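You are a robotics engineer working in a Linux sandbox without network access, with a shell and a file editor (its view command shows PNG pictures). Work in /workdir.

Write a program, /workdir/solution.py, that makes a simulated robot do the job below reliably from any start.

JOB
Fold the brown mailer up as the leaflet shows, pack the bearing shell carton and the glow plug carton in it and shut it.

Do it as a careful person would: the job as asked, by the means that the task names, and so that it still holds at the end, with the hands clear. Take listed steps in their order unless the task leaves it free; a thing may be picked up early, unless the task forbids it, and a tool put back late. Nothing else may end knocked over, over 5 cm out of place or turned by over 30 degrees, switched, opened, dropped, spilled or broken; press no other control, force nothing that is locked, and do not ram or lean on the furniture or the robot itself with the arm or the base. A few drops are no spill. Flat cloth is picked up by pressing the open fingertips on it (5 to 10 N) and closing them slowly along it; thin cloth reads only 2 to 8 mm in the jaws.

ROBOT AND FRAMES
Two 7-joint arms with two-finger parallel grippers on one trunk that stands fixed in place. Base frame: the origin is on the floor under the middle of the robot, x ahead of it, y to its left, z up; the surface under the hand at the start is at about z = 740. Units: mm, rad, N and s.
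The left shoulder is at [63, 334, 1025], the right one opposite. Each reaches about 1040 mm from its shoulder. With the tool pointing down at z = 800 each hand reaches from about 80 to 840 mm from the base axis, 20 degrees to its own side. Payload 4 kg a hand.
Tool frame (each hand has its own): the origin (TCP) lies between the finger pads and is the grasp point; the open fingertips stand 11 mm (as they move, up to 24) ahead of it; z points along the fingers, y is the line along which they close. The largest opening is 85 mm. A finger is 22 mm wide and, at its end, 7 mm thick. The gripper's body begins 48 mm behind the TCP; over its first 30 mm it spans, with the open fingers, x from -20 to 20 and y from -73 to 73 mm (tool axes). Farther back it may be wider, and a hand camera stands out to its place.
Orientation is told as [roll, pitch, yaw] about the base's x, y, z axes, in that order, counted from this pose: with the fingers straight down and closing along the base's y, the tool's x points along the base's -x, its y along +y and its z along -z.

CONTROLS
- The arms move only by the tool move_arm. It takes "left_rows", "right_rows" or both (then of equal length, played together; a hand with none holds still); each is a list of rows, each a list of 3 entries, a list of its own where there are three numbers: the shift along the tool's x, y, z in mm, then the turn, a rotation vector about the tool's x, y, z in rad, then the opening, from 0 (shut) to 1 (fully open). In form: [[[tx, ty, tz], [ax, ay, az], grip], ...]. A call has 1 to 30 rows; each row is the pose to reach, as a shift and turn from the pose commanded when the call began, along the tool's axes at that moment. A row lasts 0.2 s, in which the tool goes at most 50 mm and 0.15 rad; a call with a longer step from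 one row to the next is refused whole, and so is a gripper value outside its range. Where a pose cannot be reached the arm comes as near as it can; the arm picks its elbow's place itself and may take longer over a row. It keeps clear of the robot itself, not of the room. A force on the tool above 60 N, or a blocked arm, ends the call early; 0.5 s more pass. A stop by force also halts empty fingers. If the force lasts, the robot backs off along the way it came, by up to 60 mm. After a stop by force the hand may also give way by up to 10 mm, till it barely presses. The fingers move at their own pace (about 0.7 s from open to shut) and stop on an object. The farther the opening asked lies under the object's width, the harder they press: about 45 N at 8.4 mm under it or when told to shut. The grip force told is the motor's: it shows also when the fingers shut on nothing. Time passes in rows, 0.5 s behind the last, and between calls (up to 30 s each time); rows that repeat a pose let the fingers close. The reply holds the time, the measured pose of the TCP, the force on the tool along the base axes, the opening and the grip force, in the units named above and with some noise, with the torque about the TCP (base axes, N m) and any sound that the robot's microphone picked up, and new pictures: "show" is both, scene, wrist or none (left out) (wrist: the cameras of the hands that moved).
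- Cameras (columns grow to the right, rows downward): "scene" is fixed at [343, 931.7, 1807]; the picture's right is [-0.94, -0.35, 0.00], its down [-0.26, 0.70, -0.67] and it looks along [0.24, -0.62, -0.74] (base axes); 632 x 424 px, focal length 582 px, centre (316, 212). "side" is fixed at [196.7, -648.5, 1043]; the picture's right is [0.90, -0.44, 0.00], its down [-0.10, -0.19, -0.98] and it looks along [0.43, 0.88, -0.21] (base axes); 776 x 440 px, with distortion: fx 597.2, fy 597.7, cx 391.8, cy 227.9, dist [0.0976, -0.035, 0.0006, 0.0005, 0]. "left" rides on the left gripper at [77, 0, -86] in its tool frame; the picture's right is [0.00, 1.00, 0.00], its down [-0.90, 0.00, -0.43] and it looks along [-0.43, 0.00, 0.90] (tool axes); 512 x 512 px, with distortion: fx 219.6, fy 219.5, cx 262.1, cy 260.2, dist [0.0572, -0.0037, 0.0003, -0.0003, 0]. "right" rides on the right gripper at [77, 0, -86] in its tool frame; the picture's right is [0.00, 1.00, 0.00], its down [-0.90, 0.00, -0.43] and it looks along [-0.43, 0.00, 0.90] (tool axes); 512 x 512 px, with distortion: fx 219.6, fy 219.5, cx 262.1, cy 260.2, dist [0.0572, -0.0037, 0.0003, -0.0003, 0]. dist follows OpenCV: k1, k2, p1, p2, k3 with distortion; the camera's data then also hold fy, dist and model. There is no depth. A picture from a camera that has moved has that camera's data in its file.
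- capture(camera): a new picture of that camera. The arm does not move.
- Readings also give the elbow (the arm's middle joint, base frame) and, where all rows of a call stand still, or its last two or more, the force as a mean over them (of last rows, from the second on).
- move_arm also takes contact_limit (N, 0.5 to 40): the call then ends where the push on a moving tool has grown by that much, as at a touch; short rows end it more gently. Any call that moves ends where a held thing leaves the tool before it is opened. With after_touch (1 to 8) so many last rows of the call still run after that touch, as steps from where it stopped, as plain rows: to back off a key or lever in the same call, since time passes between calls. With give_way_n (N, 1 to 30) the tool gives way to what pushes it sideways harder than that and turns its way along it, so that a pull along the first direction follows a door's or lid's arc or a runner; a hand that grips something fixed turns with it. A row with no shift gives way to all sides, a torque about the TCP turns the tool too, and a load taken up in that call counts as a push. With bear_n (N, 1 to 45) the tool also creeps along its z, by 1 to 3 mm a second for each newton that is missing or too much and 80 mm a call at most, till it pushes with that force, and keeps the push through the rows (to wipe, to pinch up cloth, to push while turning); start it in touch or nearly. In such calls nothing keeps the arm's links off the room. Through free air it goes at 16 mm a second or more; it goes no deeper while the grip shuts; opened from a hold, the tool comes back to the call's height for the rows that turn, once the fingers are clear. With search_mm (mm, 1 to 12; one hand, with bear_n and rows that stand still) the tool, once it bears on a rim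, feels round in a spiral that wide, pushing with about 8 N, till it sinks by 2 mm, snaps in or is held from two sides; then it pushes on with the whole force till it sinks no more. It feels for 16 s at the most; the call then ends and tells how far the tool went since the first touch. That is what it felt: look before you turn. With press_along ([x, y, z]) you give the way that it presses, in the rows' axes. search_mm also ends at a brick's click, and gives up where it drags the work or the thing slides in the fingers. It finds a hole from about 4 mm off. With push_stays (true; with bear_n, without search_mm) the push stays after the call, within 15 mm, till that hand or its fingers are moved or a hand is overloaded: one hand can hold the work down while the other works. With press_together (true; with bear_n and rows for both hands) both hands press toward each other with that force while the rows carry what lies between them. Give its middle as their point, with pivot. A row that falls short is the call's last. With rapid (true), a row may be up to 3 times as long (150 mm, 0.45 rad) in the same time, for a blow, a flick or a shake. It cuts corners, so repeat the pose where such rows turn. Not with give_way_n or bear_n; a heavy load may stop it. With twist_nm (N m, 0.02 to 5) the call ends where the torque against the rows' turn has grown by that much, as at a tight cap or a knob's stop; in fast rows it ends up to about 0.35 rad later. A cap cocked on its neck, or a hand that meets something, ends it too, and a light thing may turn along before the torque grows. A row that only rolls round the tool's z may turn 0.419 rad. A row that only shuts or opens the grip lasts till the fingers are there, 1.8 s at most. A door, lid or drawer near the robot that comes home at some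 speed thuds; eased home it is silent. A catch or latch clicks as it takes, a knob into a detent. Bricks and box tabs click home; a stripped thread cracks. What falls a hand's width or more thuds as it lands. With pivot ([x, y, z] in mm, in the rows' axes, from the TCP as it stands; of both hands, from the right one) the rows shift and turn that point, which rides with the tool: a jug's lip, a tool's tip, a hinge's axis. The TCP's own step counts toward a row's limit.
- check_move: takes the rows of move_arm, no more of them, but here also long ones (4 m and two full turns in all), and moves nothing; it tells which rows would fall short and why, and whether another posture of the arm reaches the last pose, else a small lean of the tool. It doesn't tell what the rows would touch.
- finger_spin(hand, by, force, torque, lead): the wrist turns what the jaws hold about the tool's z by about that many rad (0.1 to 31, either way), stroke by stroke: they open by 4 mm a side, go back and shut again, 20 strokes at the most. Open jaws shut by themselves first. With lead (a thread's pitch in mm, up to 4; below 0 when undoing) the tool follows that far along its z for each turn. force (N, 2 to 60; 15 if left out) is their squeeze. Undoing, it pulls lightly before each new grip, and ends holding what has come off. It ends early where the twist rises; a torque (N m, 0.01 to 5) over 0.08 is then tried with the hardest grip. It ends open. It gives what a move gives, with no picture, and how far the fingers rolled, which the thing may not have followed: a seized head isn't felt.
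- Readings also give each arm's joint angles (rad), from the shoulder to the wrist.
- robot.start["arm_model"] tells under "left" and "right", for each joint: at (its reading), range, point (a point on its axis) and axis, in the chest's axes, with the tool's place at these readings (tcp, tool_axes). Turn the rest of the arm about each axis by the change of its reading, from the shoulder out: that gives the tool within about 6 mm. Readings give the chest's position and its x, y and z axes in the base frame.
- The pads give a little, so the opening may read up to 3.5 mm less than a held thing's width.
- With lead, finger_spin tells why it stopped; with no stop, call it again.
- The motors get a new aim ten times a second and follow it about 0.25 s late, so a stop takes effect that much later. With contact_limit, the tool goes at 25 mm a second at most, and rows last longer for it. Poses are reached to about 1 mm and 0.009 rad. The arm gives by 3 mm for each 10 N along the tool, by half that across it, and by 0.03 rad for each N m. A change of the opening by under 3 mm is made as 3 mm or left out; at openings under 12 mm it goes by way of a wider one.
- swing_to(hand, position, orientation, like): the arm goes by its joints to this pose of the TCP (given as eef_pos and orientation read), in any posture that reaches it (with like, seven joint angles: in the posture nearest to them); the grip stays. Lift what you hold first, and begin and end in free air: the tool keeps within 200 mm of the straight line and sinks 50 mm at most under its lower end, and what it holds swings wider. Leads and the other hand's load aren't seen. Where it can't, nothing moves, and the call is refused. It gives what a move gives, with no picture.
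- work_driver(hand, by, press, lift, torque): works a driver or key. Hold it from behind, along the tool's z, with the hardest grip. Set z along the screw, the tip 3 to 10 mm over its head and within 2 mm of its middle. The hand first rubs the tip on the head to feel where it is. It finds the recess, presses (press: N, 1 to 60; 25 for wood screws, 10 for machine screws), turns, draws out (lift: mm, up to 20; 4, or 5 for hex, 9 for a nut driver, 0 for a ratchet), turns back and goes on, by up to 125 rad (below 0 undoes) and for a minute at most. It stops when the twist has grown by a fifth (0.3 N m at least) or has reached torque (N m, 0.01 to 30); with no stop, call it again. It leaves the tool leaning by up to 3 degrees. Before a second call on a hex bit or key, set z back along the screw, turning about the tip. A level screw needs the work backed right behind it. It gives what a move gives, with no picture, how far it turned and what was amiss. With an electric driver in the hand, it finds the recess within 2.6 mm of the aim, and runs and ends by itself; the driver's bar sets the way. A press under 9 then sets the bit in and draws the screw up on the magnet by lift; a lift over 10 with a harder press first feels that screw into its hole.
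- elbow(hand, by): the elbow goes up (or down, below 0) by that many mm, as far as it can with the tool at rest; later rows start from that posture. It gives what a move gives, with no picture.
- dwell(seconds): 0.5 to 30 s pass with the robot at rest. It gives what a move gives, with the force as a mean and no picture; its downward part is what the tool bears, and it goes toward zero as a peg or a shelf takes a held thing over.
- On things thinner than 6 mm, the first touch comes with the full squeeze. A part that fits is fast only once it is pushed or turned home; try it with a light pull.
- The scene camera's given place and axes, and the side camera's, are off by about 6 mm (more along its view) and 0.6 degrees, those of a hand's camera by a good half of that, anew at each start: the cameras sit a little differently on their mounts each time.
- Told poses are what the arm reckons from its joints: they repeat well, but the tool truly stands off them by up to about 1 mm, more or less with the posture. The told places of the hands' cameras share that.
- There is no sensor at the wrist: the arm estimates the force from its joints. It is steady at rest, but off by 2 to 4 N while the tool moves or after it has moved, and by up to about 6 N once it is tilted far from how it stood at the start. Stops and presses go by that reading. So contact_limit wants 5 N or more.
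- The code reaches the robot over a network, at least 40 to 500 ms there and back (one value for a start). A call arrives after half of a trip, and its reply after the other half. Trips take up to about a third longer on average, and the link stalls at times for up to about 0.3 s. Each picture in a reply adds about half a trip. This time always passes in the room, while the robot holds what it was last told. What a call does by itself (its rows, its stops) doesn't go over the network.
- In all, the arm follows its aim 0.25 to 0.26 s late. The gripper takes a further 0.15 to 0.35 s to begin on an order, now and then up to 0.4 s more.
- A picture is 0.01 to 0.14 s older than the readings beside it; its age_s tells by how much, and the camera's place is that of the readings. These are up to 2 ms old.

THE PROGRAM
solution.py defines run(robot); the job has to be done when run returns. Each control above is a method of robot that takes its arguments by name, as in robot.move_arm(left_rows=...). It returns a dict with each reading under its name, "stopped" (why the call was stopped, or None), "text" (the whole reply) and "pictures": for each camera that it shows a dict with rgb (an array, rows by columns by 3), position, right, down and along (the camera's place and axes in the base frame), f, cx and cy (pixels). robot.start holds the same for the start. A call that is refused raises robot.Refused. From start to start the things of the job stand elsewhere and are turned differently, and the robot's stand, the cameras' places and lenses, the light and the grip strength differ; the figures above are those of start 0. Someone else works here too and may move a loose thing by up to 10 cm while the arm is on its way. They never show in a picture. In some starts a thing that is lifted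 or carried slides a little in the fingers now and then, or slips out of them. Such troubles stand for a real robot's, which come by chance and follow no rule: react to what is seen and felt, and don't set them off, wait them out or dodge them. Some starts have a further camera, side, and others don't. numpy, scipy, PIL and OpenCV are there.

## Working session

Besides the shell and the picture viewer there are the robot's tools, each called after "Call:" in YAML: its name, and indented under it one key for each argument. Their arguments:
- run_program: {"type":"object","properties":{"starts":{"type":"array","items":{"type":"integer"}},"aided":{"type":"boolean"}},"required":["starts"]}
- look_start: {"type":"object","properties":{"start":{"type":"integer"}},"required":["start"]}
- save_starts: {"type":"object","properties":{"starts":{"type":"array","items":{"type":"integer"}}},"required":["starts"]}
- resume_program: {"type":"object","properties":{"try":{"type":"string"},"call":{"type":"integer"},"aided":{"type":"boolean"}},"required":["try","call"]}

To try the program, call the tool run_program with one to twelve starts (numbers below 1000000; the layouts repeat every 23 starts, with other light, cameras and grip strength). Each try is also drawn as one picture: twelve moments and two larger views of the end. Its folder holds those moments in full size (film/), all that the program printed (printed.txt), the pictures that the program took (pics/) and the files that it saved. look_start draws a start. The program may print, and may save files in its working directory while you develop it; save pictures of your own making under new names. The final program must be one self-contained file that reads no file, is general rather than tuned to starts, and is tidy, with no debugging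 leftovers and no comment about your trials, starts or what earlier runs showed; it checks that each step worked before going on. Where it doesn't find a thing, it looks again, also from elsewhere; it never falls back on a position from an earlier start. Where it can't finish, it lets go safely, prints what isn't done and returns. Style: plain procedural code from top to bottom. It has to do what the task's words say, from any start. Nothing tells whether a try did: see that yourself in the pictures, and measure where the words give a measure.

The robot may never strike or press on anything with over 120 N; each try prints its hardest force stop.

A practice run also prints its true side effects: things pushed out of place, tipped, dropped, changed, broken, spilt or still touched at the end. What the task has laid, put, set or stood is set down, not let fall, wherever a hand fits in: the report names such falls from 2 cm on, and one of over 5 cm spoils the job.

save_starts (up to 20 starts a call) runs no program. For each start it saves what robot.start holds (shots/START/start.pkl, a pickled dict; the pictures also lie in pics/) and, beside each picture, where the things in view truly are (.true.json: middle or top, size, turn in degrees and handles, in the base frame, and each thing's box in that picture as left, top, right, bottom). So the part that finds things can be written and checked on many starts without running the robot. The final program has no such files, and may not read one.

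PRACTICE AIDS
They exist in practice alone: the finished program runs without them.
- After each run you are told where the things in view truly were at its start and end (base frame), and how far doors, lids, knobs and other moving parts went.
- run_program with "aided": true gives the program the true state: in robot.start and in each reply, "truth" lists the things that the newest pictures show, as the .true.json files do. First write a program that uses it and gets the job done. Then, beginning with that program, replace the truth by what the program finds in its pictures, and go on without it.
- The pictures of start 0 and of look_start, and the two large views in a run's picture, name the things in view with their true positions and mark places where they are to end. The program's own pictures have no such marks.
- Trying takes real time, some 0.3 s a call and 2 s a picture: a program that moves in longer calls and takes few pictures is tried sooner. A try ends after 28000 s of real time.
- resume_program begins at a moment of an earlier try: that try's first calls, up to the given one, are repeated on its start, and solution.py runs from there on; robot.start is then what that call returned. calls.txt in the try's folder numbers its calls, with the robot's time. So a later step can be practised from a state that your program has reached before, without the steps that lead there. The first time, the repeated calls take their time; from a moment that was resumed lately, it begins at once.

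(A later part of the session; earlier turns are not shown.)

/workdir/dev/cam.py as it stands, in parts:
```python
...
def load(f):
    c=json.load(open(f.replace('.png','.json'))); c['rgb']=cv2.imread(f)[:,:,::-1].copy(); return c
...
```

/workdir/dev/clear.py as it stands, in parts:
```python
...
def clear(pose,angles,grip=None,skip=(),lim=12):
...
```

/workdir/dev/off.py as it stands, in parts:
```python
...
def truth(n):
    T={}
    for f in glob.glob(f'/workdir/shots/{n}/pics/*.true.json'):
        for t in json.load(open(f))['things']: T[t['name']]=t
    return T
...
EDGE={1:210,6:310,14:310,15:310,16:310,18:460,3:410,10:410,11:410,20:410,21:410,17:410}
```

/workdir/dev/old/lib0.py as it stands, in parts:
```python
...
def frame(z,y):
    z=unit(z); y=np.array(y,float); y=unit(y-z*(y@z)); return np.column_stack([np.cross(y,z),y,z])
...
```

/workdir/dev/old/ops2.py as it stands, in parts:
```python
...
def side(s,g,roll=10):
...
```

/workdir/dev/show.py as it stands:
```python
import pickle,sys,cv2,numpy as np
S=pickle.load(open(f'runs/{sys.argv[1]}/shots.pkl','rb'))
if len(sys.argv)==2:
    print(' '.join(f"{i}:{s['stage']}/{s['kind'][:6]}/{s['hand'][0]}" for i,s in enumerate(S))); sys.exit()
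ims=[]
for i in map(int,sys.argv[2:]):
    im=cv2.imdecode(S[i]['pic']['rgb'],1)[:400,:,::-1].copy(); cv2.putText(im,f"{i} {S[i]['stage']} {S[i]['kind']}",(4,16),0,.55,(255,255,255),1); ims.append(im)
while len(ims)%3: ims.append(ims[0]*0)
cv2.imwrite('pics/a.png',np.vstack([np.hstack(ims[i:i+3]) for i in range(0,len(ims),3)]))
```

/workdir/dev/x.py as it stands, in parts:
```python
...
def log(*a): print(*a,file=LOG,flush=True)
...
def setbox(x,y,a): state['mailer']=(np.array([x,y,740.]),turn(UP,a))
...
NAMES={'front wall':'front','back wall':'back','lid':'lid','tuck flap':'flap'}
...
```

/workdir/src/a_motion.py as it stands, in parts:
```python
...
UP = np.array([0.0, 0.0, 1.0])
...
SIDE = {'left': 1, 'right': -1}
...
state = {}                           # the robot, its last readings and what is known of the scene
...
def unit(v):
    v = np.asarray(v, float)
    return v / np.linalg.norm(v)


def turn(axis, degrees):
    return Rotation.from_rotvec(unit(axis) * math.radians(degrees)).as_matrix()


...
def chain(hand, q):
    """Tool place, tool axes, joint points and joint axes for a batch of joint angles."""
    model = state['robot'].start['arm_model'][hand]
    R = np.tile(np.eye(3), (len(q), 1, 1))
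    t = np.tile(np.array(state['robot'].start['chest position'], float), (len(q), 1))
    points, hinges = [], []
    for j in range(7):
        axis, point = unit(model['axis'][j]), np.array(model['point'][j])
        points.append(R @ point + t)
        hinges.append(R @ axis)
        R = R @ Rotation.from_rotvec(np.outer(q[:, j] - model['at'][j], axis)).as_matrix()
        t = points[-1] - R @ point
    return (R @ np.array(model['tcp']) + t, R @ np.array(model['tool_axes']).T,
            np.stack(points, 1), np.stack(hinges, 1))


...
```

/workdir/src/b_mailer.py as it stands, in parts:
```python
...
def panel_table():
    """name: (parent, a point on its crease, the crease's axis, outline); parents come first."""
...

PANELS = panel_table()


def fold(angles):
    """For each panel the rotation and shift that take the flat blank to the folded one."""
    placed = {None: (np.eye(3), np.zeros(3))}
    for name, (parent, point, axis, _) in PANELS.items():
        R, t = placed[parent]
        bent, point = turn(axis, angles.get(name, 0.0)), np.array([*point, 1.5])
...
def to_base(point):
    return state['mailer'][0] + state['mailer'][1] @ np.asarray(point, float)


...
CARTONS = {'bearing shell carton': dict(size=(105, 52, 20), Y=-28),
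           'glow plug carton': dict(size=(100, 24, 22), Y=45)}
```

View /workdir/pics/a.png

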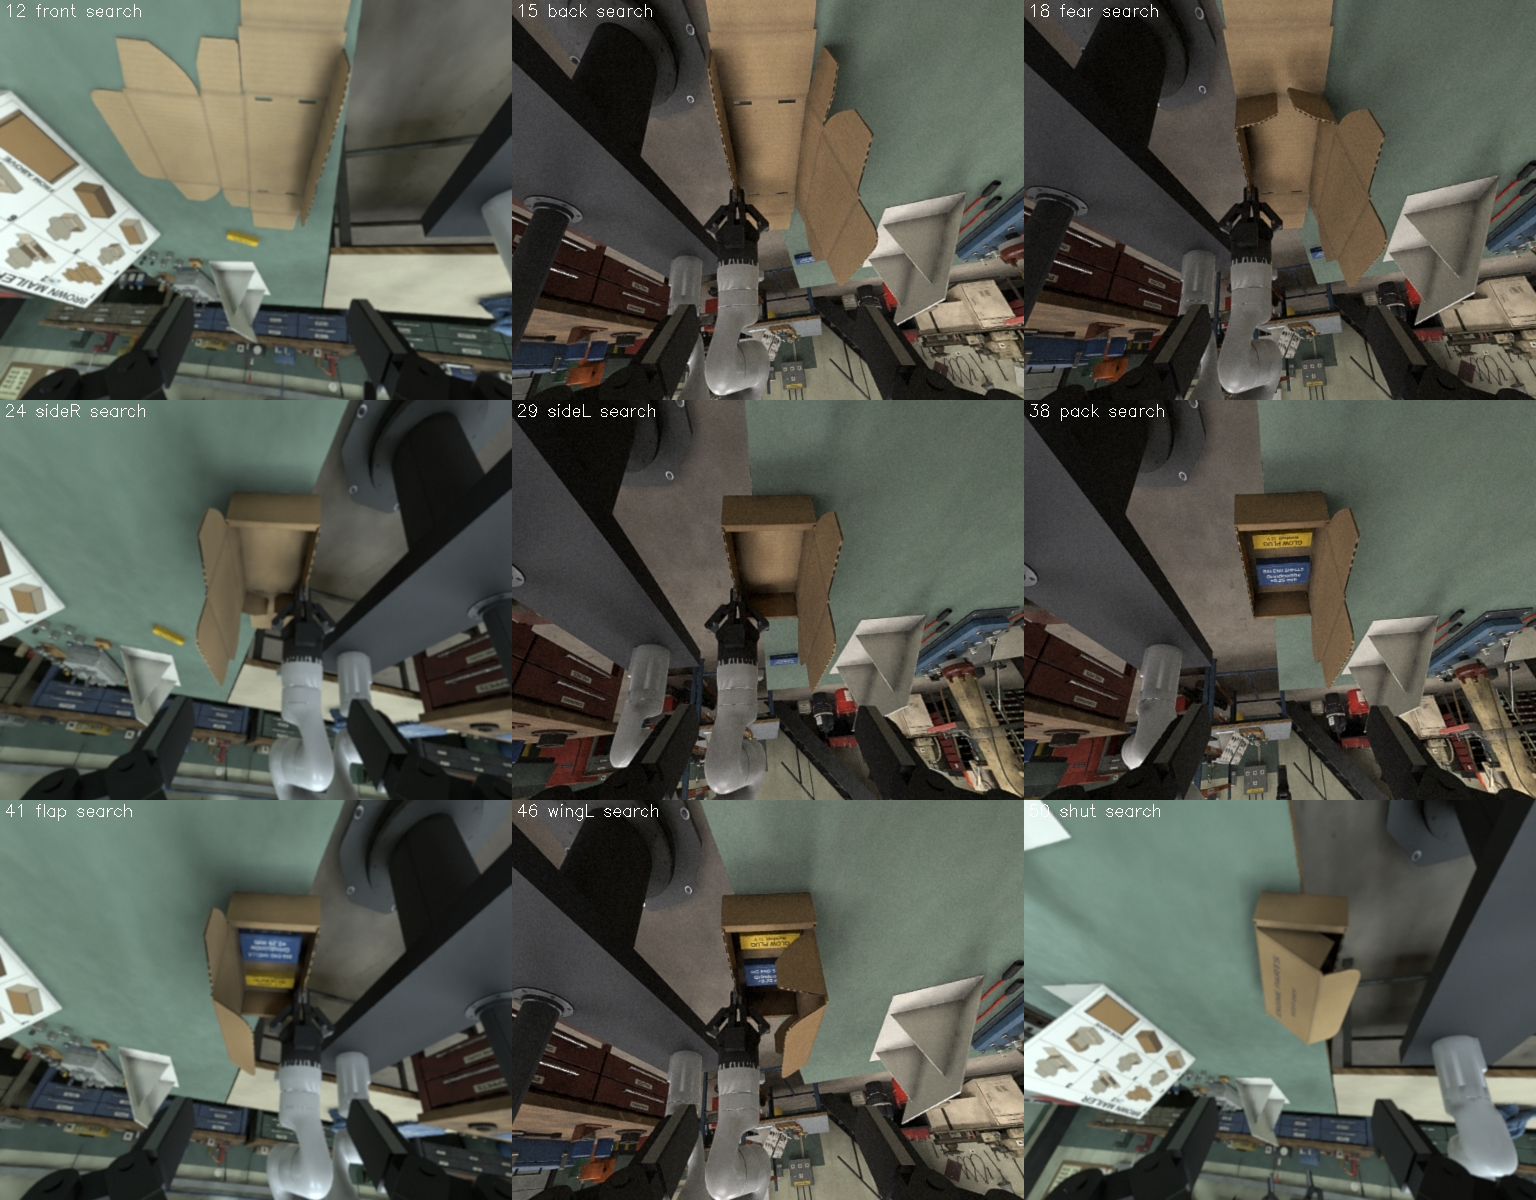

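```bash
cd /workdir && python dev/show.py 042_start0 0 1 2 3 8 9 10 11 13 20 32 33 36 37 48
```

```text
(no output)
```

View /workdir/pics/a.png

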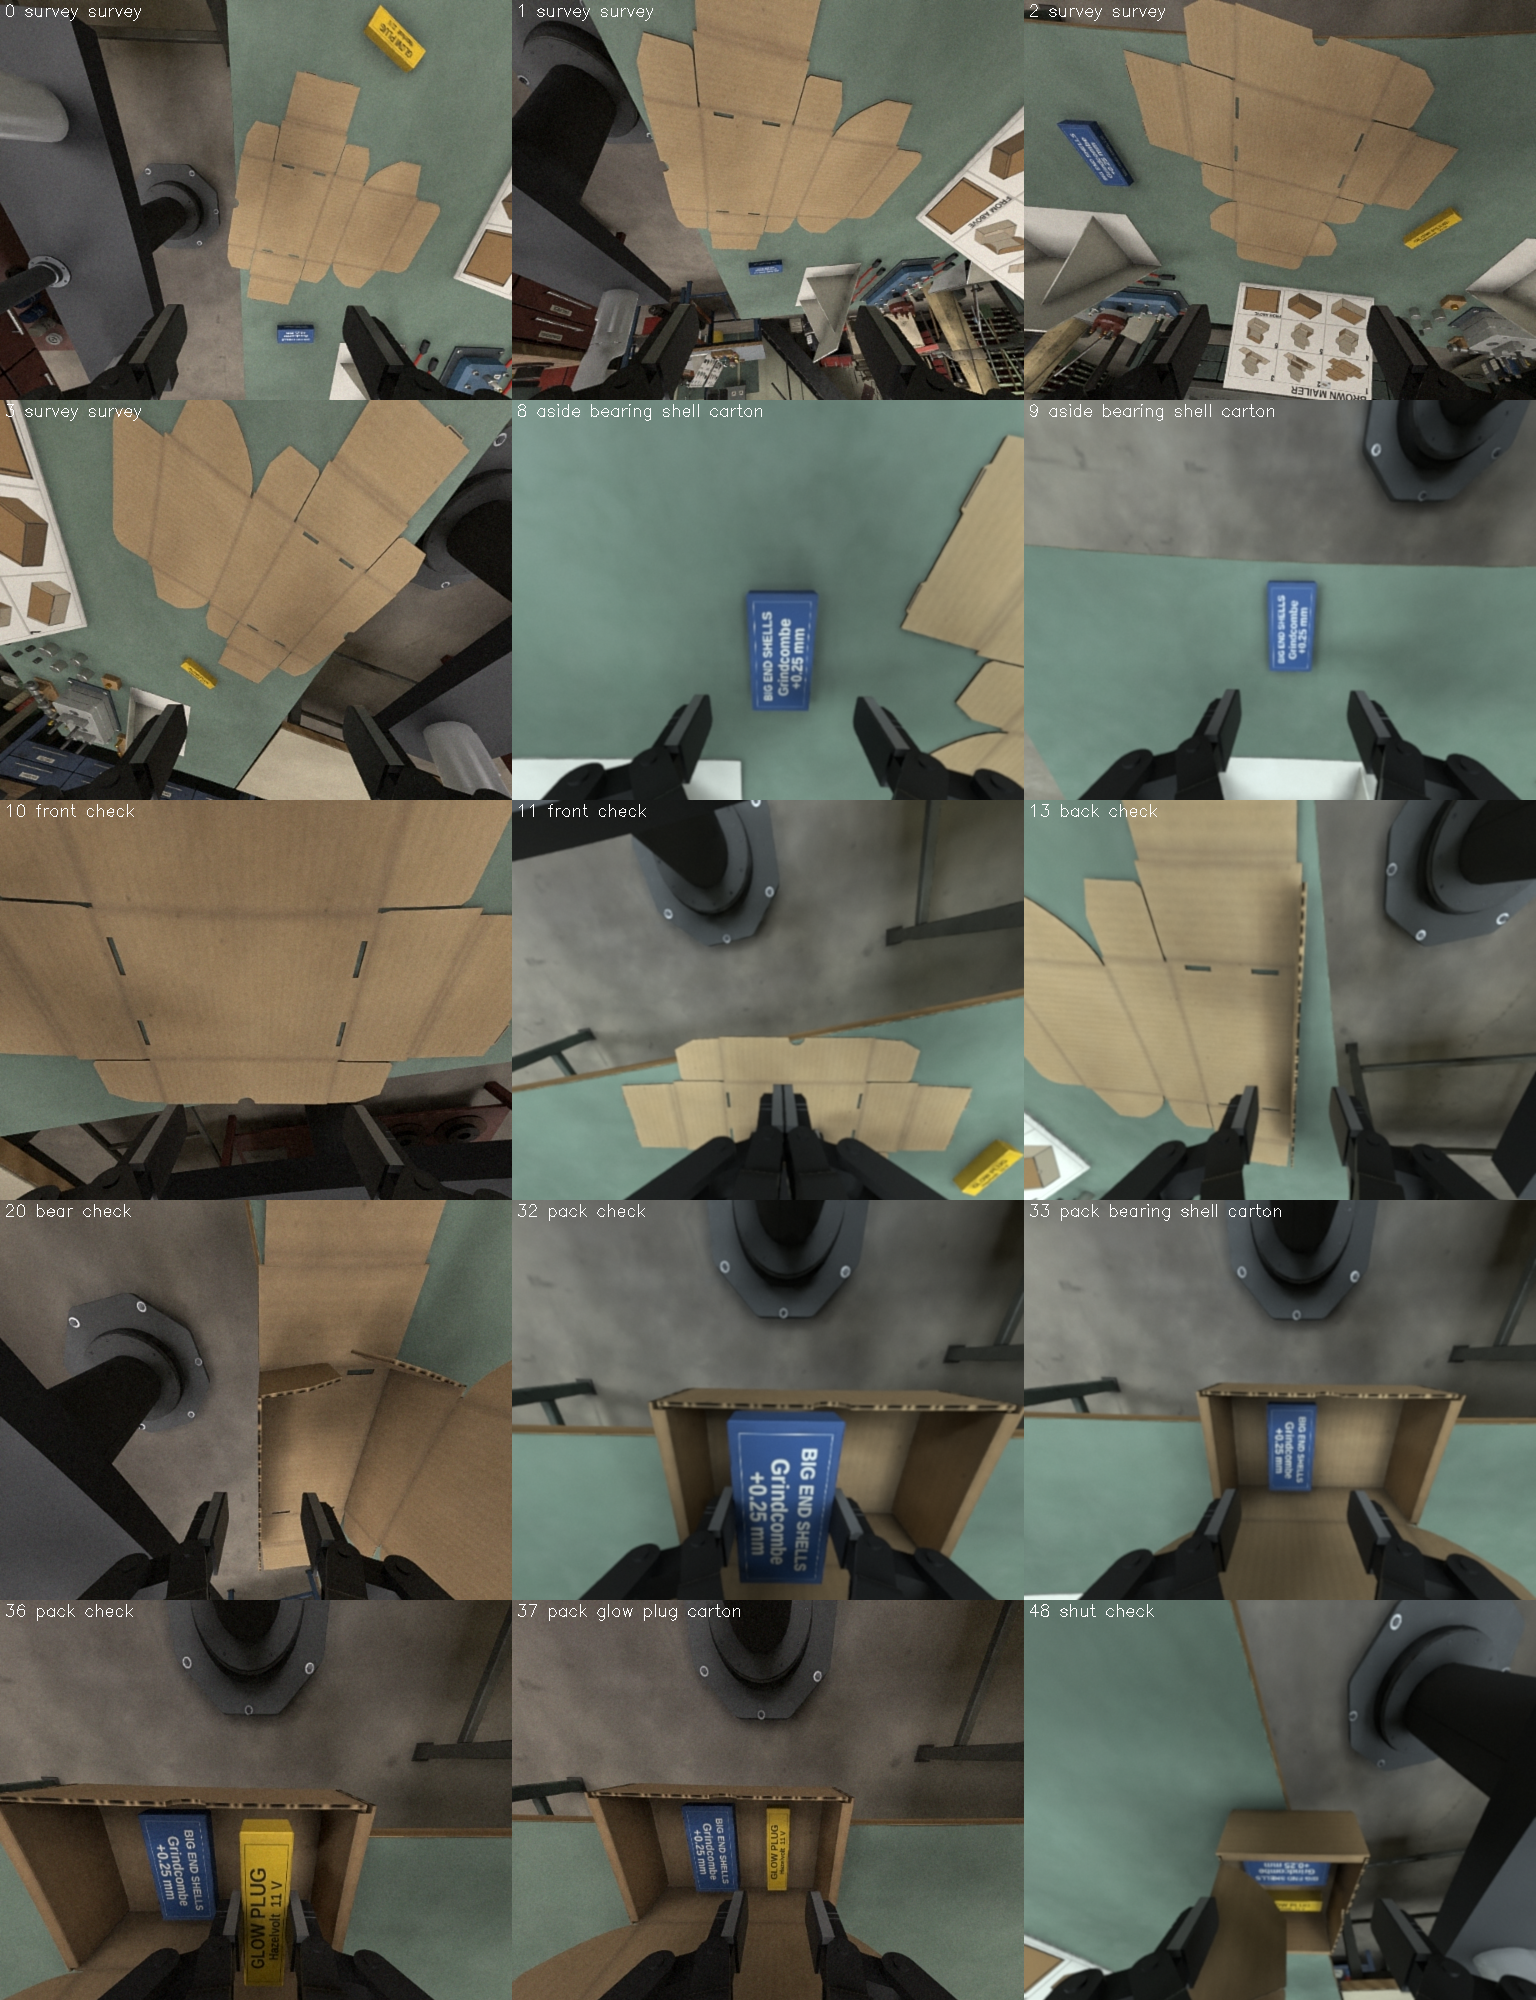

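```bash
cd /workdir && cat > dev/col.py <<'E'
exec(open('dev/off.py').read())
sys.path.insert(0,'dev'); from cam import project as pj
rows=[]
for n in range(23):
    s=pickle.load(open(f'shots/{n}/start.pkl','rb')); t=truth(n); m=t['brown mailer']; setbox(*m['centre'][:2],m['yaw']+90); e=EDGE.get(n,360)
    for h in SIDE:
        c=s['pictures'][h]; L=np.log(cv2.GaussianBlur(c['rgb'].astype('f4'),(0,0),1)+6); F=np.dstack([L[...,0]-L[...,1],L[...,1]-L[...,2],np.exp(L[...,1])])
        def at(P):
            q,z=pj(c,P); ok=(z>50)&(q[:,0]>3)&(q[:,0]<508)&(q[:,1]>3)&(q[:,1]<295); v=F[q[ok,1].astype(int),q[ok,0].astype(int)]
            return np.median(v,0) if len(v)>3 else np.full(3,np.nan)
        g=np.random.rand(400,2)
        r=[at([to_base([a*120-60,b*300-150,3]) for a,b in g]),at([[e+10+a*200,-520+b*200 if h=='right' else 380+b*170,740] for a,b in g]),at([[e-30-a*60,-400+b*900,740] for a,b in g])]
        for k in CARTONS:
            T_=t[k]; r.append(at([np.array(T_['centre'])+turn(UP,T_['yaw'])@[(a-.5)*90,(b-.5)*(T_['size'][1]-6),10] for a,b in g]))
        rows.append(np.concatenate(r))
rows=np.array(rows); np.set_printoptions(precision=2,suppress=True,linewidth=150)
print('card,table,floor,blue,yellow: (R-G,G-B,G)')
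for p in (0,10,50,90,100): print(p,np.nanpercentile(rows,p,axis=0))
D=rows.reshape(-1,5,3)[:,:,:2]; D=(D-D[:,1:2]).reshape(-1,10); print('minus table')
for p in (0,10,50,90,100): print(p,np.nanpercentile(D,p,axis=0))
E
python dev/col.py
```

```text
card,table,floor,blue,yellow: (R-G,G-B,G)
0 [  0.09   0.25 108.06  -0.19   0.08 104.19  -0.07   0.06  46.98  -0.24  -0.28  85.22   0.14   0.91 117.36]
10 [  0.15   0.28 116.62  -0.13   0.12 106.99   0.02   0.09  72.68  -0.22  -0.26  91.23   0.15   0.99 124.36]
50 [  0.18   0.31 129.93  -0.1    0.14 122.08   0.08   0.12  83.24  -0.18  -0.24 102.37   0.2    1.09 144.22]
90 [  0.21   0.34 147.48  -0.08   0.17 131.88   0.1    0.15 106.03  -0.15  -0.21 111.48   0.23   1.15 171.09]
100 [  0.25   0.37 183.61  -0.02   0.21 181.85   0.22   0.34 126.31  -0.12  -0.16 119.56   0.27   1.16 197.61]
minus table
0 [ 0.27  0.16  0.    0.    0.01 -0.05 -0.14 -0.45  0.22  0.77]
10 [ 0.28  0.16  0.    0.    0.14 -0.03 -0.1  -0.4   0.29  0.84]
50 [ 0.28  0.17  0.    0.    0.18 -0.02 -0.08 -0.38  0.3   0.94]
90 [ 0.29  0.17  0.    0.    0.19 -0.01 -0.06 -0.35  0.3   0.98]
100 [ 0.29  0.18  0.    0.    0.28  0.15 -0.03 -0.31  0.31  1.01]
```

```bash
cd /workdir && cat > src/c_vision.py <<'E'


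# ---------------------------------------------------------------- pictures

def colour_logs(rgb):
    logs = np.log(rgb + 4)
    return logs[..., 0] - logs[..., 1], logs[..., 1] - logs[..., 2]


def white_balance(picture):
    """Gains that take a camera's colour cast out, judged by the green of the table."""
    colours = np.stack(colour_logs(cv2.blur(picture['rgb'].astype(np.float32), (5, 5))[:300:2, ::2]), -1).reshape(-1, 2)
    table = np.array(TABLE_COLOUR)
    for radius in (0.11, 0.08, 0.06, 0.05, 0.04):
        near = np.linalg.norm(colours - table, axis=1) < radius
        table = np.median(colours[near], 0) if near.any() else table
    red, blue = TABLE_COLOUR - table
    return np.exp([red, 0, -blue]).astype(np.float32)


def ramp(value, zero, one):
    return np.clip((value - zero) / (one - zero), 0, 1)


def prepare(picture, hand):
    """A picture with maps of what is card, table and carton in it."""
    if hand + ' gains' not in state:
        state[hand + ' gains'] = white_balance(picture)
    rgb = cv2.GaussianBlur(picture['rgb'].astype(np.float32), (0, 0), 0.9) * state[hand + ' gains']
    red, yellow = colour_logs(rgb)
    lit = ramp(rgb.max(2), 18, 40)
    card = ramp(red + yellow, 0.27, 0.4) * ramp(red, 0.02, 0.1) * ramp(yellow, 0.85, 0.7) * ramp(red - yellow, 0.2, 0.05) * lit
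    table = ramp(red, -0.02, -0.06) * ramp(yellow, -0.02, 0.05) * lit
    return dict(picture, hand=hand, card=card, table=table, likely=card - table - 0.3 * (1 - card) * lit,
                signals=np.dstack([card, rgb @ np.float32([2, -1, -1]), rgb.mean(2) + 10]),
                blue=ramp(yellow, -0.12, -0.3) * lit, yellow=ramp(yellow, 0.62, 0.9) * ramp(red, 0.5, 0.4) * lit)


def camera_of(picture, mount=None):
    """Place and axes (rows) of the camera, corrected for how it sits on its mount."""
    mount = state[picture['hand'] + ' mount'] if mount is None else mount
    R = np.array([picture['right'], picture['down'], picture['along']])
    return picture['position'] + mount[:3] @ R, Rotation.from_rotvec(np.radians(mount[3:])).as_matrix() @ R


def project(picture, points, mount=None):
    """Pixels of points in the base frame; what is behind the camera or far aside lands outside of the picture."""
    position, R = camera_of(picture, mount)
    local = (points - position) @ R.T
    x, y = (np.clip(local[..., k] / np.maximum(local[..., 2], 1), -2, 2) for k in (0, 1))
    k1, k2, p1, p2, k3 = picture.get('dist', np.zeros(5))
    r = x * x + y * y
    radial = 1 + r * (k1 + r * (k2 + r * k3))
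    return np.stack([picture['cx'] + picture['f'] * (x * radial + 2 * p1 * x * y + p2 * (r + 2 * x * x)),
                     picture['cy'] + picture.get('fy', picture['f']) * (y * radial + 2 * p2 * x * y + p1 * (r + 2 * y * y))], -1)


def sample(image, pixels):
    """The image's values at pixels, given as rows of points; zero outside of it."""
    return cv2.remap(image, pixels.astype(np.float32), None, cv2.INTER_LINEAR)


# ---------------------------------------------------------------- seeing the mailer

def blank_map():
    """For each millimetre of the flat blank, the number of its panel, counted from 1."""
    numbers = np.zeros((520, 480), np.uint8)
    for number, panel in enumerate(PANELS.values(), 1):
        cv2.fillPoly(numbers, [np.int32((np.array(panel[3]) + MAP_ORIGIN) * 2)], number, shift=1)
    return numbers


def panel_at(flat):
    column, row = (np.clip(flat[..., k] + MAP_ORIGIN[k] + 0.5, 0, BLANK.shape[1 - k] - 1).astype(int) for k in (0, 1))
    return BLANK[row, column]


def edge_table():
    """Short pieces of all cut edges and creases: panel numbers, flat middles and flat spans."""
    parents, pieces = [False] + [panel[0] for panel in PANELS.values()], []
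    for number, (name, panel) in enumerate(PANELS.items()):
        outline = np.array(panel[3], float)
        for a, b in zip(outline, np.roll(outline, -1, 0)):
            n = round(np.linalg.norm(b - a) / 9)
            across = 1.5 * unit(b - a)[::-1] * [1, -1]
            for middle in (a + (b - a) * (k + 0.5) / n for k in range(n)):
                if name not in (parents[panel_at(middle + across)], parents[panel_at(middle - across)]):
                    pieces.append((number, [*middle, 1.5], [*(b - a) / n, 0]))
    return [np.array(column) for column in zip(*pieces)]


BLANK = blank_map()
EDGE_PANEL, EDGE_MIDDLE, EDGE_SPAN = edge_table()


def placed_panels(frame, angles):
    """Rotations and shifts that take the panels of the flat blank to their places in the base frame."""
    R, t = map(np.array, zip(*list(fold(angles).values())[1:]))
    return frame[1] @ R, t @ frame[1].T + frame[0]


def on_panels(panels, numbers, flat):
    return np.einsum('nij,nj->ni', panels[0][numbers], flat) + panels[1][numbers]


def first_hit(panels, origin, targets):
    """For rays from origin through targets, the first panel met and how far it is (1 is at the target)."""
    start, ways = np.einsum('pji,pj->pi', panels[0], origin - panels[1]), (targets - origin) @ panels[0]
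    far = (1.5 - start[:, None, 2]) / (ways[..., 2] + 1e-9)
    hit = panel_at(start[:, None, :2] + far[..., None] * ways[..., :2]) == np.arange(1, len(start) + 1)[:, None]
    far = np.where(hit & (far > 0), far, np.inf)
    return far.argmin(0), far.min(0)


def visible_edges(picture, panels):
    """The edge pieces that the picture should show, with normals that point to their far side."""
    origin = camera_of(picture)[0]
    middle = on_panels(panels, EDGE_PANEL, EDGE_MIDDLE)
    span, face = np.einsum('nij,nj->ni', panels[0][EDGE_PANEL], EDGE_SPAN), panels[0][EDGE_PANEL, :, 2]
    distance = np.linalg.norm(middle - origin, axis=1)
    across = np.cross(span, middle - origin)
    across /= np.linalg.norm(across, axis=1, keepdims=True)
    aside = across * (1.5 + 1.5 * distance[:, None] / picture['f'])
    panel, far = (part.reshape(3, -1) for part in first_hit(panels, origin, np.vstack([middle, middle + aside, middle - aside])))
    far = np.minimum(far * distance, 5000) - distance
    way = np.where(far[1] > far[2], 1, -1)[:, None]
    outline, step = far[1:].max(0) > 3000, np.abs(far[1] - far[2]) > 15
    bent = np.abs((panels[0][panel[1], :, 2] * panels[0][panel[2], :, 2]).sum(1)) < 0.9
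    flat = EDGE_MIDDLE + 1.5 * UP * way * step[:, None] * np.sign((face * across).sum(1, keepdims=True))
    middle = on_panels(panels, EDGE_PANEL, flat)
    pixels, ends, beside = project(picture, np.array([middle, middle + span, middle + way * across]))
    length = np.linalg.norm(ends - pixels, axis=1) + 1e-6
    normal = (ends - pixels)[:, ::-1] * [1, -1] / length[:, None]
    normal *= np.sign(((beside - pixels) * normal).sum(1, keepdims=True))
    shown = ((far[0] > -5) & (far[1:].min(0) < 3000) & (outline | bent | (step & (panel[1] != panel[2])))
             & (pixels.min(1) > 6) & (pixels.max(1) < len(picture['rgb']) - 6))
    return dict(panel=EDGE_PANEL[shown], flat=flat[shown], pixels=pixels[shown], normal=normal[shown],
                length=np.minimum(length[shown], 12), outline=outline[shown])


def edge_strength(picture, edges, offsets):
    """How strongly the picture shows each edge piece at these offsets along its normal; about 1 is a clear edge."""
    def signals(shift):
        pixels = edges['pixels'][:, None] + edges['normal'][:, None] * (offsets[:, None] + shift)
        lengthwise = (edges['normal'][:, ::-1] * [1, -1] * edges['length'][:, None] / 3)[:, None]
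        return np.moveaxis(sum(sample(picture['signals'], pixels + k * lengthwise) for k in (-1, 0, 1)) / 3, -1, 0)

    inner, near, far, outer = signals(-3), signals(-1.2), signals(1.2), signals(3)
    bright = np.maximum(near[2], far[2]) + 1
    return np.where(edges['outline'][:, None], inner[0] * (1 - 0.7 * outer[0]) * (near[1] - far[1]) / bright / 0.25,
                    np.maximum(inner[0], outer[0]) * np.abs(near[2] - far[2]) / bright / 0.2)


def silhouette(picture, panels):
    mask = np.zeros(picture['card'].shape, np.uint8)
    corners = project(picture, on_panels(panels, CORNER_PANEL, CORNERS))
    for number in range(len(PANELS)):
        cv2.fillPoly(mask, [np.int32(corners[CORNER_PANEL == number] * 8)], 1, shift=3)
    return mask


def agreement(picture, frame, angles):
    """How well a folded blank explains the picture: edges that are there, and card where it should be."""
    panels = placed_panels(frame, angles)
    edges = visible_edges(picture, panels)
    covered = float(picture['likely'][silhouette(picture, panels) > 0].sum())
    if not len(edges['pixels']):
        return covered / 8
    strength = np.clip(edge_strength(picture, edges, np.array([-1.0, 0, 1])).max(1), 0, 1)
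    return covered / 8 + (strength - 0.35) @ edges['length']


def match_edges(picture, panels, reach):
    """The visible edge pieces, each with the pixel where the picture shows it and a weight."""
    edges = visible_edges(picture, panels)
    if not len(edges['pixels']):
        return dict(edges, found=edges['pixels'], weight=edges['length'], strength=edges['length'])
    offsets = np.linspace(-reach, reach, 6 * reach + 1)
    strength = edge_strength(picture, edges, offsets)
    best = (strength * (1 - 0.3 * (offsets / reach) ** 2)).argmax(1)
    peak = np.clip(strength[np.arange(len(best)), best], 0, 1)
    return dict(edges, found=edges['pixels'] + edges['normal'] * offsets[best, None], strength=peak,
                weight=ramp(peak, 0.3, 0.8) * np.sqrt(edges['length'] / 5) * np.where(edges['outline'], 1, 0.6))


def edge_misses(picture, edges, panels, mount=None):
    pixels = project(picture, on_panels(panels, edges['panel'], edges['flat']), mount)
    return ((pixels - edges['found']) * edges['normal']).sum(1) * edges['weight']


def soft(misses):
    """Residuals whose squares grow only slowly for outliers."""
    return np.sign(misses) * np.sqrt(np.log1p(misses ** 2))


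def moved(frame, x, y, yaw, z=0.0):
    return frame[0] + [x, y, z], turn(UP, yaw) @ frame[1]


def refine(picture, frame, angles, loose):
    """Fit the place, and each hinge within about the degrees that loose allows it, to the edges."""
    def model(v):
        return moved(frame, *v[:3]), {**angles, **{name: angles[name] + by for name, by in zip(loose, v[3:])}}

    v, leeway = np.zeros(3 + len(loose)), np.array([15, 15, 8, *loose.values()])
    for reach in (7, 4, 2):
        edges = match_edges(picture, placed_panels(*model(v)), reach)
        v = least_squares(lambda v: np.hstack([soft(edge_misses(picture, edges, placed_panels(*model(v))) * 3 / reach),
                                               2 * v / leeway]), v, max_nfev=6).x
    return model(v)


def support(picture, frame, angles):
    """The share of the outline that is seen where it should be, and the share of the inside that is bare table."""
    panels = placed_panels(frame, angles)
    edges, inside = match_edges(picture, panels, 2), cv2.erode(silhouette(picture, panels), np.ones((5, 5))) > 0
    length = edges['length'] * edges['outline']
    return (edges['strength'] > 0.5) @ length / (length.sum() + 30), picture['table'][inside].sum() / (inside.sum() + 1)


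def rough_places(pictures, angles, frames, count):
    """Of many frames, the few distinct ones that lay the most card on card."""
    panels = placed_panels((np.zeros(3), np.eye(3)), angles)
    spots = on_panels(panels, EDGE_PANEL[::5], 0.88 * EDGE_MIDDLE[::5] + 0.12 * PANEL_MIDDLE[EDGE_PANEL[::5]])
    points = np.array([spots @ R.T + p for p, R in frames])
    rating = sum(sample(cv2.blur(picture['likely'], (7, 7)), project(picture, points)).sum(1) for picture in pictures)
    best = []
    for _ in range(count):
        best.append(frames[rating.argmax()])
        rating[np.linalg.norm(points - points[rating.argmax()], axis=2).mean(1) < 25] = -np.inf
    return best


def frames_round(frame, mm, mm_step, degrees, degree_step):
    shifts = np.arange(-mm, mm + 1, mm_step)
    turns = [turn(UP, yaw) @ frame[1] for yaw in np.arange(-degrees, degrees + 1, degree_step)]
    return [(frame[0] + [x, y, 0], R) for x in shifts for y in shifts for R in turns]


def scan_hinges(picture, frame, angles, names):
    """Try each of these hinges through its range and keep a new angle where the picture clearly speaks for it."""
    angles = dict(angles)
    for name in names:
        tries = np.r_[angles[name], np.arange(-28, 125, 4)]
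        rating = np.array([agreement(picture, frame, {**angles, name: angle}) for angle in tries])
        angles[name] = tries[(rating - 0.25 * np.abs(tries - angles[name])).argmax()]
    return angles
E
python - <<'E'
a=open('/workdir/src/b_mailer.py').read()
a=a.replace("PANELS = panel_table()\n","""PANELS = panel_table()
HINGES = list(PANELS)[1:]
CORNERS = np.array([[*corner, 1.5] for panel in PANELS.values() for corner in panel[3]])
CORNER_PANEL = np.array([number for number, panel in enumerate(PANELS.values()) for _ in panel[3]])
PANEL_MIDDLE = np.array([CORNERS[CORNER_PANEL == number].mean(0) for number in range(len(PANELS))])
MAP_ORIGIN = (150, 260)
TABLE_COLOUR = (-0.10, 0.14)         # log of red to green and of green to blue
""")
open('/workdir/src/b_mailer.py','w').write(a)
a=open('/workdir/src/a_motion.py').read()
a=a.replace('''    return Rotation.from_rotvec(unit(axis) * math.radians(degrees)).as_matrix()''','''    return cv2.Rodrigues(unit(axis) * math.radians(degrees))[0]''')
open('/workdir/src/a_motion.py','w').write(a)
E
cat > dev/vis.py <<'E'
exec(open('/workdir/dev/off.py').read())
import time
np.set_printoptions(precision=2,suppress=True,linewidth=170)
def shots(run):
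    S=pickle.load(open(f'/workdir/runs/{run}/shots.pkl','rb')); state.clear(); state.update({'left mount':np.zeros(6),'right mount':np.zeros(6),'table':740})
    for s in S:
        s['pic']['rgb']=cv2.imdecode(s['pic']['rgb'],1); s['p']=prepare(s['pic'],s['hand'])
        t=s['truth']; m=t['brown mailer']; s['frame']=(np.array([*m['centre'][:2],740.]),turn(UP,m['yaw']+90))
        s['angles']={**{k:0. for k in HINGES},**{NAMES[k]:v['now'] for k,v in t.items() if k in NAMES}}
    return S
def yaw(f): return math.degrees(math.atan2(f[1][1,0],f[1][0,0]))
def err(f,g): return np.array([*((f[0]-g[0])@g[1])[:2],(yaw(f)-yaw(g)+180)%360-180])
def nm(k): return k[:2] if isinstance(k,str) else ''.join(w[0] for w in k[0].split())+'RL'[k[1]>0]
def draw(p,frame,angles,z=2,crop=True):
    im=cv2.resize(p['rgb'][:,:,::-1].copy(),None,fx=z,fy=z,interpolation=cv2.INTER_CUBIC); e=match_edges(p,placed_panels(frame,angles),2)
    for q,o,s in zip(e['pixels'],e['outline'],e['strength']):
        cv2.circle(im,tuple(np.int32(((q+.5)*z-.5)*8)),9,((0,255,0) if s>.5 else (0,0,255)) if o else ((255,255,0) if s>.5 else (255,0,255)),-1,cv2.LINE_AA,3)
    if crop:
        c=((e['pixels'].min(0)+e['pixels'].max(0))/2*z).astype(int); im=cv2.getRectSubPix(im,(460,520),(float(c[0]),float(c[1])))
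    return im
def sheet(ims,cols=3):
    while len(ims)%cols: ims.append(ims[0]*0)
    cv2.imwrite('/workdir/pics/a.png',np.vstack([np.hstack(ims[i:i+cols]) for i in range(0,len(ims),cols)]))
E
cat > dev/v1.py <<'E'
exec(open('dev/vis.py').read())
S=shots('042_start0'); print(len(EDGE_PANEL),state['left gains'],state['right gains']); ims=[]
for i in (0,18,24,41,46,50):
    s=S[i]; t=time.time(); agreement(s['p'],s['frame'],s['angles']); t1=time.time()
    f,a=refine(s['p'],s['frame'],s['angles'],{k:4 for k in HINGES}); print(i,err(f,s['frame']),np.array(support(s['p'],f,a)),round(t1-t,4),round(time.time()-t1,2))
    ims.append(draw(s['p'],f,a))
sheet(ims)
E
python dev/v1.py
```

```text
478 [1.01 1.   0.98] [1.1  1.   0.95]
0 [-0.43  2.18 -0.45] [0.96 0.  ] 0.0066 0.24
18 [ 2.5  -2.33 -0.55] [0.82 0.  ] 0.0048 0.33
24 [-5.73  2.55 -0.44] [0.82 0.  ] 0.0055 0.33
41 [-6.42  2.41 -0.02] [0.75 0.  ] 0.0055 0.32
46 [ 1.39 -3.05 -0.97] [0.66 0.  ] 0.0051 0.31
50 [-4.54  2.83 -0.6 ] [0.85 0.  ] 0.0048 0.31
```

View /workdir/pics/a.png

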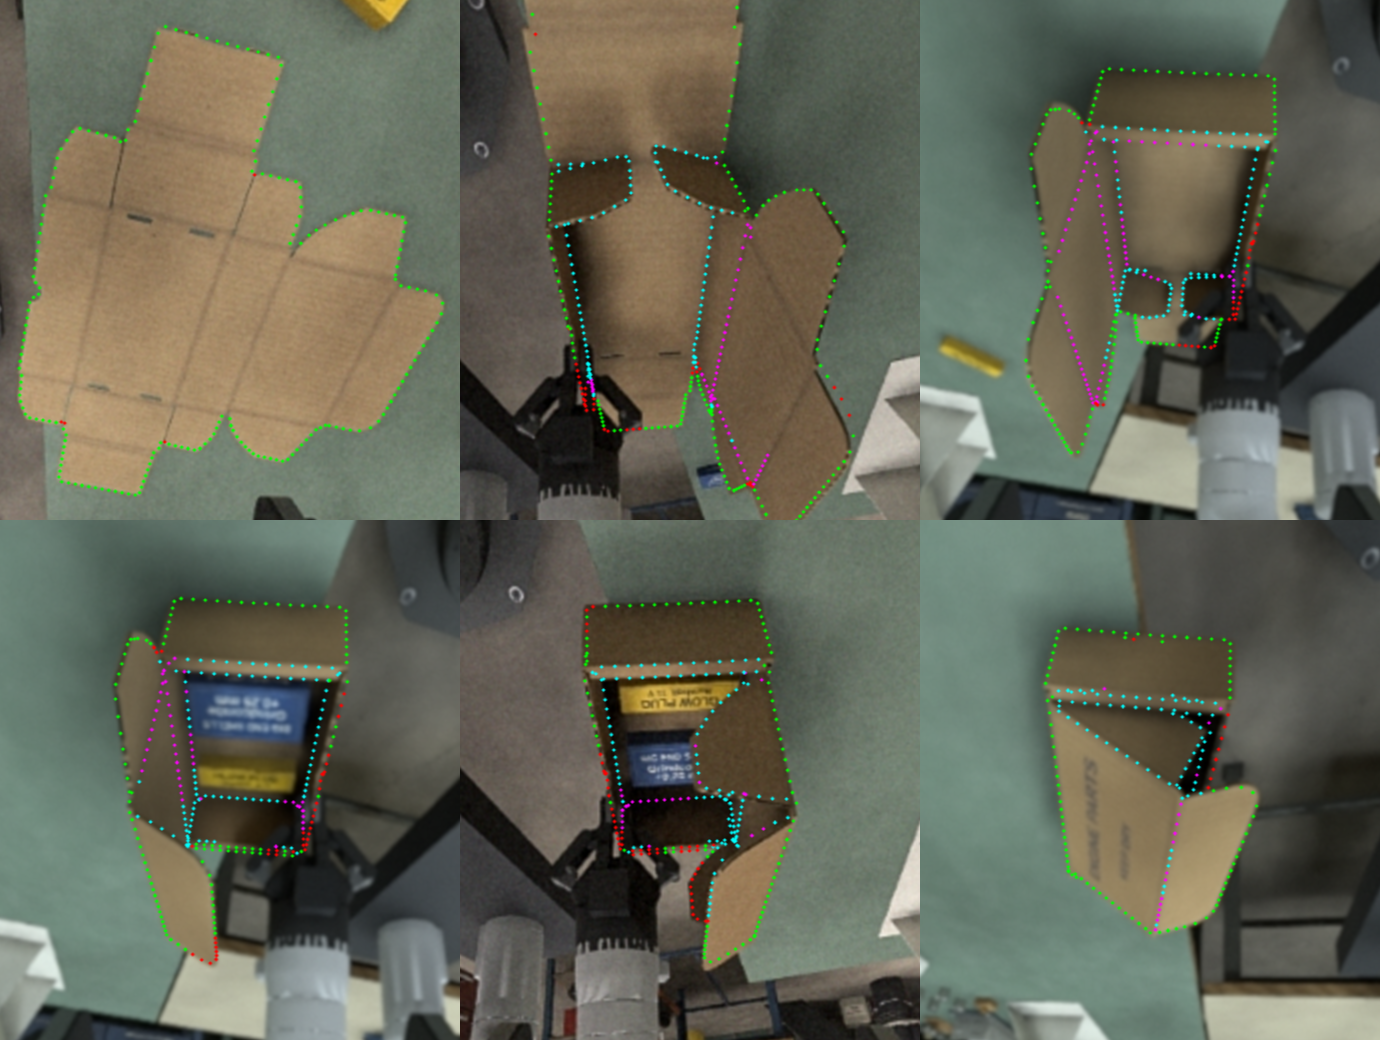

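```bash
cd /workdir && python - <<'E'
a=open('src/c_vision.py').read()
a=a.replace("""    outline, step = far[1:].max(0) > 3000, np.abs(far[1] - far[2]) > 15
""","""    facing = np.abs((face * (middle - origin)).sum(1)) / distance
    outline = far[1:].max(0) > 3000
    step = outline | (np.abs(far[1] - far[2]) * facing > 12)
""").replace("(outline | bent | (step & (panel[1] != panel[2])))","(step | bent)")
a+='''

def calibrate(pictures):
    """From several views of the flat blank: its place, the table's height and how each camera sits on its mount."""
    frame, angles, v = state['mailer'], state['angles'], np.zeros(16)
    leeway = np.array([50, 50, 20, 20] + [3, 3, 3, 0.35, 0.35, 0.35] * 2)

    def mount(v, hand):
        return v[4:10] if hand == 'left' else v[10:]

    def misses(v):
        panels = placed_panels(moved(frame, *v[:4]), angles)
        return np.hstack([soft(edge_misses(picture, edges, panels, mount(v, picture['hand'])) * 4 / reach)
                          for picture, edges in zip(pictures, found)] + [2 * v / leeway])

    for reach in (12, 8, 4, 2, 2):
        found = [match_edges(picture, placed_panels(state['mailer'], angles), reach) for picture in pictures]
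        v = least_squares(misses, v, x_scale=leeway, max_nfev=12).x
        state.update({hand + ' mount': mount(v, hand) for hand in SIDE}, mailer=moved(frame, *v[:4]))
    state['table'] = state['mailer'][0][2]
'''
open('src/c_vision.py','w').write(a)
E
cat > dev/v2.py <<'E'
exec(open('dev/vis.py').read())
def cal(S,use=range(8),talk=True):
    P=[S[i]['p'] for i in use]; state['angles']={k:0. for k in HINGES}; t=time.time()
    state['mailer']=rough_places([S[0]['p'],S[4]['p']],state['angles'],frames_round((np.array([520,80,740.]),np.eye(3)),240,30,180,10),1)[0]; e0=err(state['mailer'],S[0]['frame'])
    state['mailer']=rough_places([S[0]['p'],S[4]['p']],state['angles'],frames_round(state['mailer'],24,6,8,2),1)[0]; e1=err(state['mailer'],S[0]['frame']); t1=time.time()-t
    calibrate(P)
    if talk: print(e0,e1,err(state['mailer'],S[0]['frame']),round(state['table'],1),state['left mount'],state['right mount'],round(t1,1),round(time.time()-t,1))
if __name__=='__main__' and len(sys.argv)==1:
  for r in ('041_start1','041_start12','041_start14','041_start18','042_start3','042_start0'):
    S=shots(r); print(r); cal(S); m=[state[h+' mount'] for h in SIDE]; state['left mount']=state['right mount']=np.zeros(6);  cal(S,(0,1,2,4,5,6))
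  for i,s in enumerate(S):
    if s['kind'] in('search','check'):
        f,a=refine(s['p'],moved(s['frame'],0,0,0,state['table']-740),s['angles'],{k:4 for k in HINGES}); print(i,s['kind'][0],s['hand'][0],err(f,s['frame']),np.array(support(s['p'],f,a)),' '.join(f'{nm(k)}{a[k]-s["angles"][k]:+.0f}' for k in a if abs(a[k]-s['angles'][k])>2))
E
python dev/v2.py
```

```text
041_start1
[  7.13 -15.46   5.  ] [1.33 0.48 1.  ] [0.22 0.78 0.44] 741.1 [ 1.83 -0.94 13.08 -0.13  0.15  0.01] [  3.75   3.68 -10.75   0.31  -0.27  -0.08] 0.5 1.9
[  7.13 -15.46   5.  ] [1.33 0.48 1.  ] [0.92 0.49 0.45] 742.9 [ 2.27  0.13 12.44 -0.09  0.12  0.03] [  3.03   5.94 -11.21   0.26  -0.26  -0.09] 0.3 1.5
041_start12
[-4.38  5.82  1.  ] [3.38 2.37 1.  ] [0.92 0.67 0.38] 741.1 [-0.21 -0.69 -1.49 -0.05  0.   -0.05] [ 0.19 -1.89  4.83  0.   -0.36  0.32] 0.4 2.5
[-4.38  5.82  1.  ] [3.38 2.37 1.  ] [1.23 1.13 0.33] 742.6 [ 0.7   1.76 -2.35 -0.18  0.03 -0.01] [ 0.06 -1.02  4.83  0.05 -0.36  0.27] 0.4 2.0
041_start14
[ 0.57 -9.2   1.  ] [ 2.44  2.65 -1.  ] [ 1.46 -0.11 -0.43] 741.2 [ 3.67 -0.27  0.74 -0.04  0.16 -0.03] [-1.47 -1.96  1.62  0.1  -0.23 -0.1 ] 0.3 1.9
[ 0.57 -9.2   1.  ] [ 2.44  2.65 -1.  ] [ 1.89 -0.1  -0.43] 743.4 [ 3.73  1.92  0.11 -0.1   0.12 -0.03] [-1.43  0.43  0.63  0.05 -0.21 -0.12] 0.4 2.0
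041_start18
[  3.87 -15.52   4.  ] [ 0.97 -3.88  0.  ] [-0.44 -0.32  0.25] 739.0 [-0.15 -2.6   4.25 -0.21  0.26 -0.19] [-1.03 -0.08 -1.06  0.54 -0.18  0.11] 0.3 2.2
[  3.87 -15.52   4.  ] [ 0.97 -3.88  0.  ] [-0.34 -0.1   0.25] 741.1 [-0.37 -0.3   3.01 -0.3   0.24 -0.2 ] [-0.04  2.85 -1.77  0.44 -0.09  0.13] 0.3 1.9
042_start3
[ 8.93 -0.54  0.  ] [3.73 2.46 0.  ] [ 1.05  0.89 -0.16] 744.1 [ 2.55 -0.17  9.54 -0.34 -0.14  0.08] [ 2.9  -4.58 -2.68 -0.06 -0.08  0.14] 0.3 2.3
[ 8.93 -0.54  0.  ] [3.73 2.46 0.  ] [ 2.27  1.07 -0.15] 744.3 [ 4.09 -0.38  8.48 -0.32 -0.1   0.18] [ 2.15 -3.21 -1.19 -0.07 -0.09  0.04] 0.3 1.8
042_start0
[-11.82 -11.71   2.  ] [-2.58  2.52  0.  ] [0.38 0.43 0.14] 744.0 [-2.36 -1.97  3.32  0.21 -0.26  0.48] [-4.67  1.01  0.47 -0.07  0.08  0.74] 0.5 2.2
[-11.82 -11.71   2.  ] [-2.58  2.52  0.  ] [1.01 0.73 0.1 ] 745.1 [ 0.01  0.43  2.49  0.09 -0.11  0.58] [-5.45  1.65  0.27  0.    0.05  0.62] 0.3 1.7
10 c l [-2.62 -0.56  0.14] [0.96 0.  ] 
11 c r [0.06 0.49 0.18] [0.59 0.  ] feL-3 feR-2
12 s r [ 1.67  0.77 -0.13] [0.95 0.  ] oR+4 wR-3
13 c r [-2.52  1.63 -0.37] [0.92 0.  ] fr+4 beL-2 oR+3
14 s l [ 1.86 -0.04 -0.14] [0.9 0. ] oL+3 wL-2
15 s l [ 1.87 -1.46  0.17] [0.85 0.  ] oL+4
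16 s l [ 1.08 -1.63  0.02] [0.82 0.  ] oL+4
17 s l [ 1.85 -2.57 -0.02] [0.87 0.  ] ba+3 fl-3 oL+4
18 s l [ 0.9  -1.85  0.06] [0.87 0.  ] fl-3 feL-2 oL+7
19 s l [0.83 0.19 0.23] [0.92 0.  ] oL+6
20 c l [-0.83 -1.23  0.26] [0.71 0.  ] fr+2 ba+3
21 s r [ 2.04 -0.4  -0.04] [0.84 0.  ] fl-3 oR+4
22 s r [ 2.13 -0.49 -0.03] [0.86 0.  ] fl-2 oR+5
23 s r [1.95 0.05 0.05] [0.85 0.  ] fl-2 oR+6
24 s r [ 1.61  1.38 -0.27] [0.82 0.  ] 
25 s r [0.66 1.52 0.15] [0.84 0.  ] 
26 c r [-0.83  2.06  0.53] [0.57 0.  ] fr+3 feL+3
27 s l [ 0.64 -0.96 -0.13] [0.83 0.  ] fl-3 oL+7 tR-2
28 s l [ 0.66 -1.69 -0.23] [0.81 0.  ] fl-3
29 s l [-0.27 -0.79  0.38] [0.77 0.  ] ba+2 fl-3 oL-2
30 s r [ 0.06  0.75 -0.2 ] [0.9 0. ] tL-2
32 c r [ 2.87  0.71 -0.22] [0.57 0.01] tL-3 iL-3
34 s l [ 0.53 -1.01 -0.22] [0.81 0.  ] tR-3
36 c l [ 3.44  1.14 -0.44] [0.78 0.  ] ba+3 oR+4 tR-3
38 s l [ 0.12 -0.34 -0.17] [0.8 0. ] tR-3
39 c l [ 0.84 -2.65  0.01] [0.43 0.  ] ba+2 wL+2 oR+6 tR-3 iR-3
40 s r [ 2.22  1.91 -0.29] [0.8 0. ] tL-2
41 s r [1.84 1.72 0.08] [0.76 0.  ] 
42 s r [1.34 1.92 0.36] [0.71 0.  ] 
43 s r [0.71 1.97 0.56] [0.78 0.  ] oL-2 tL-2 wR-2
44 c r [-0.05  2.02 -0.02] [0.61 0.01] oL+5 tL-2 iL-3 wL-3 wR-5
45 s l [ 0.28 -1.72  0.08] [0.68 0.  ] 
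46 s l [ 0.41 -3.1  -0.41] [0.65 0.  ] 
47 s r [0.51 1.86 0.25] [0.91 0.  ] tL-2
48 c r [ 2.21  0.97 -0.35] [0.58 0.  ] tL-3 iL-3 oR-3 wR-2
49 s l [ 0.51 -2.13 -0.51] [0.69 0.  ] 
50 s r [ 1.83  2.14 -0.15] [0.85 0.  ] fl-4
51 s r [ 1.65  2.41 -0.04] [0.85 0.  ] fl-4
```

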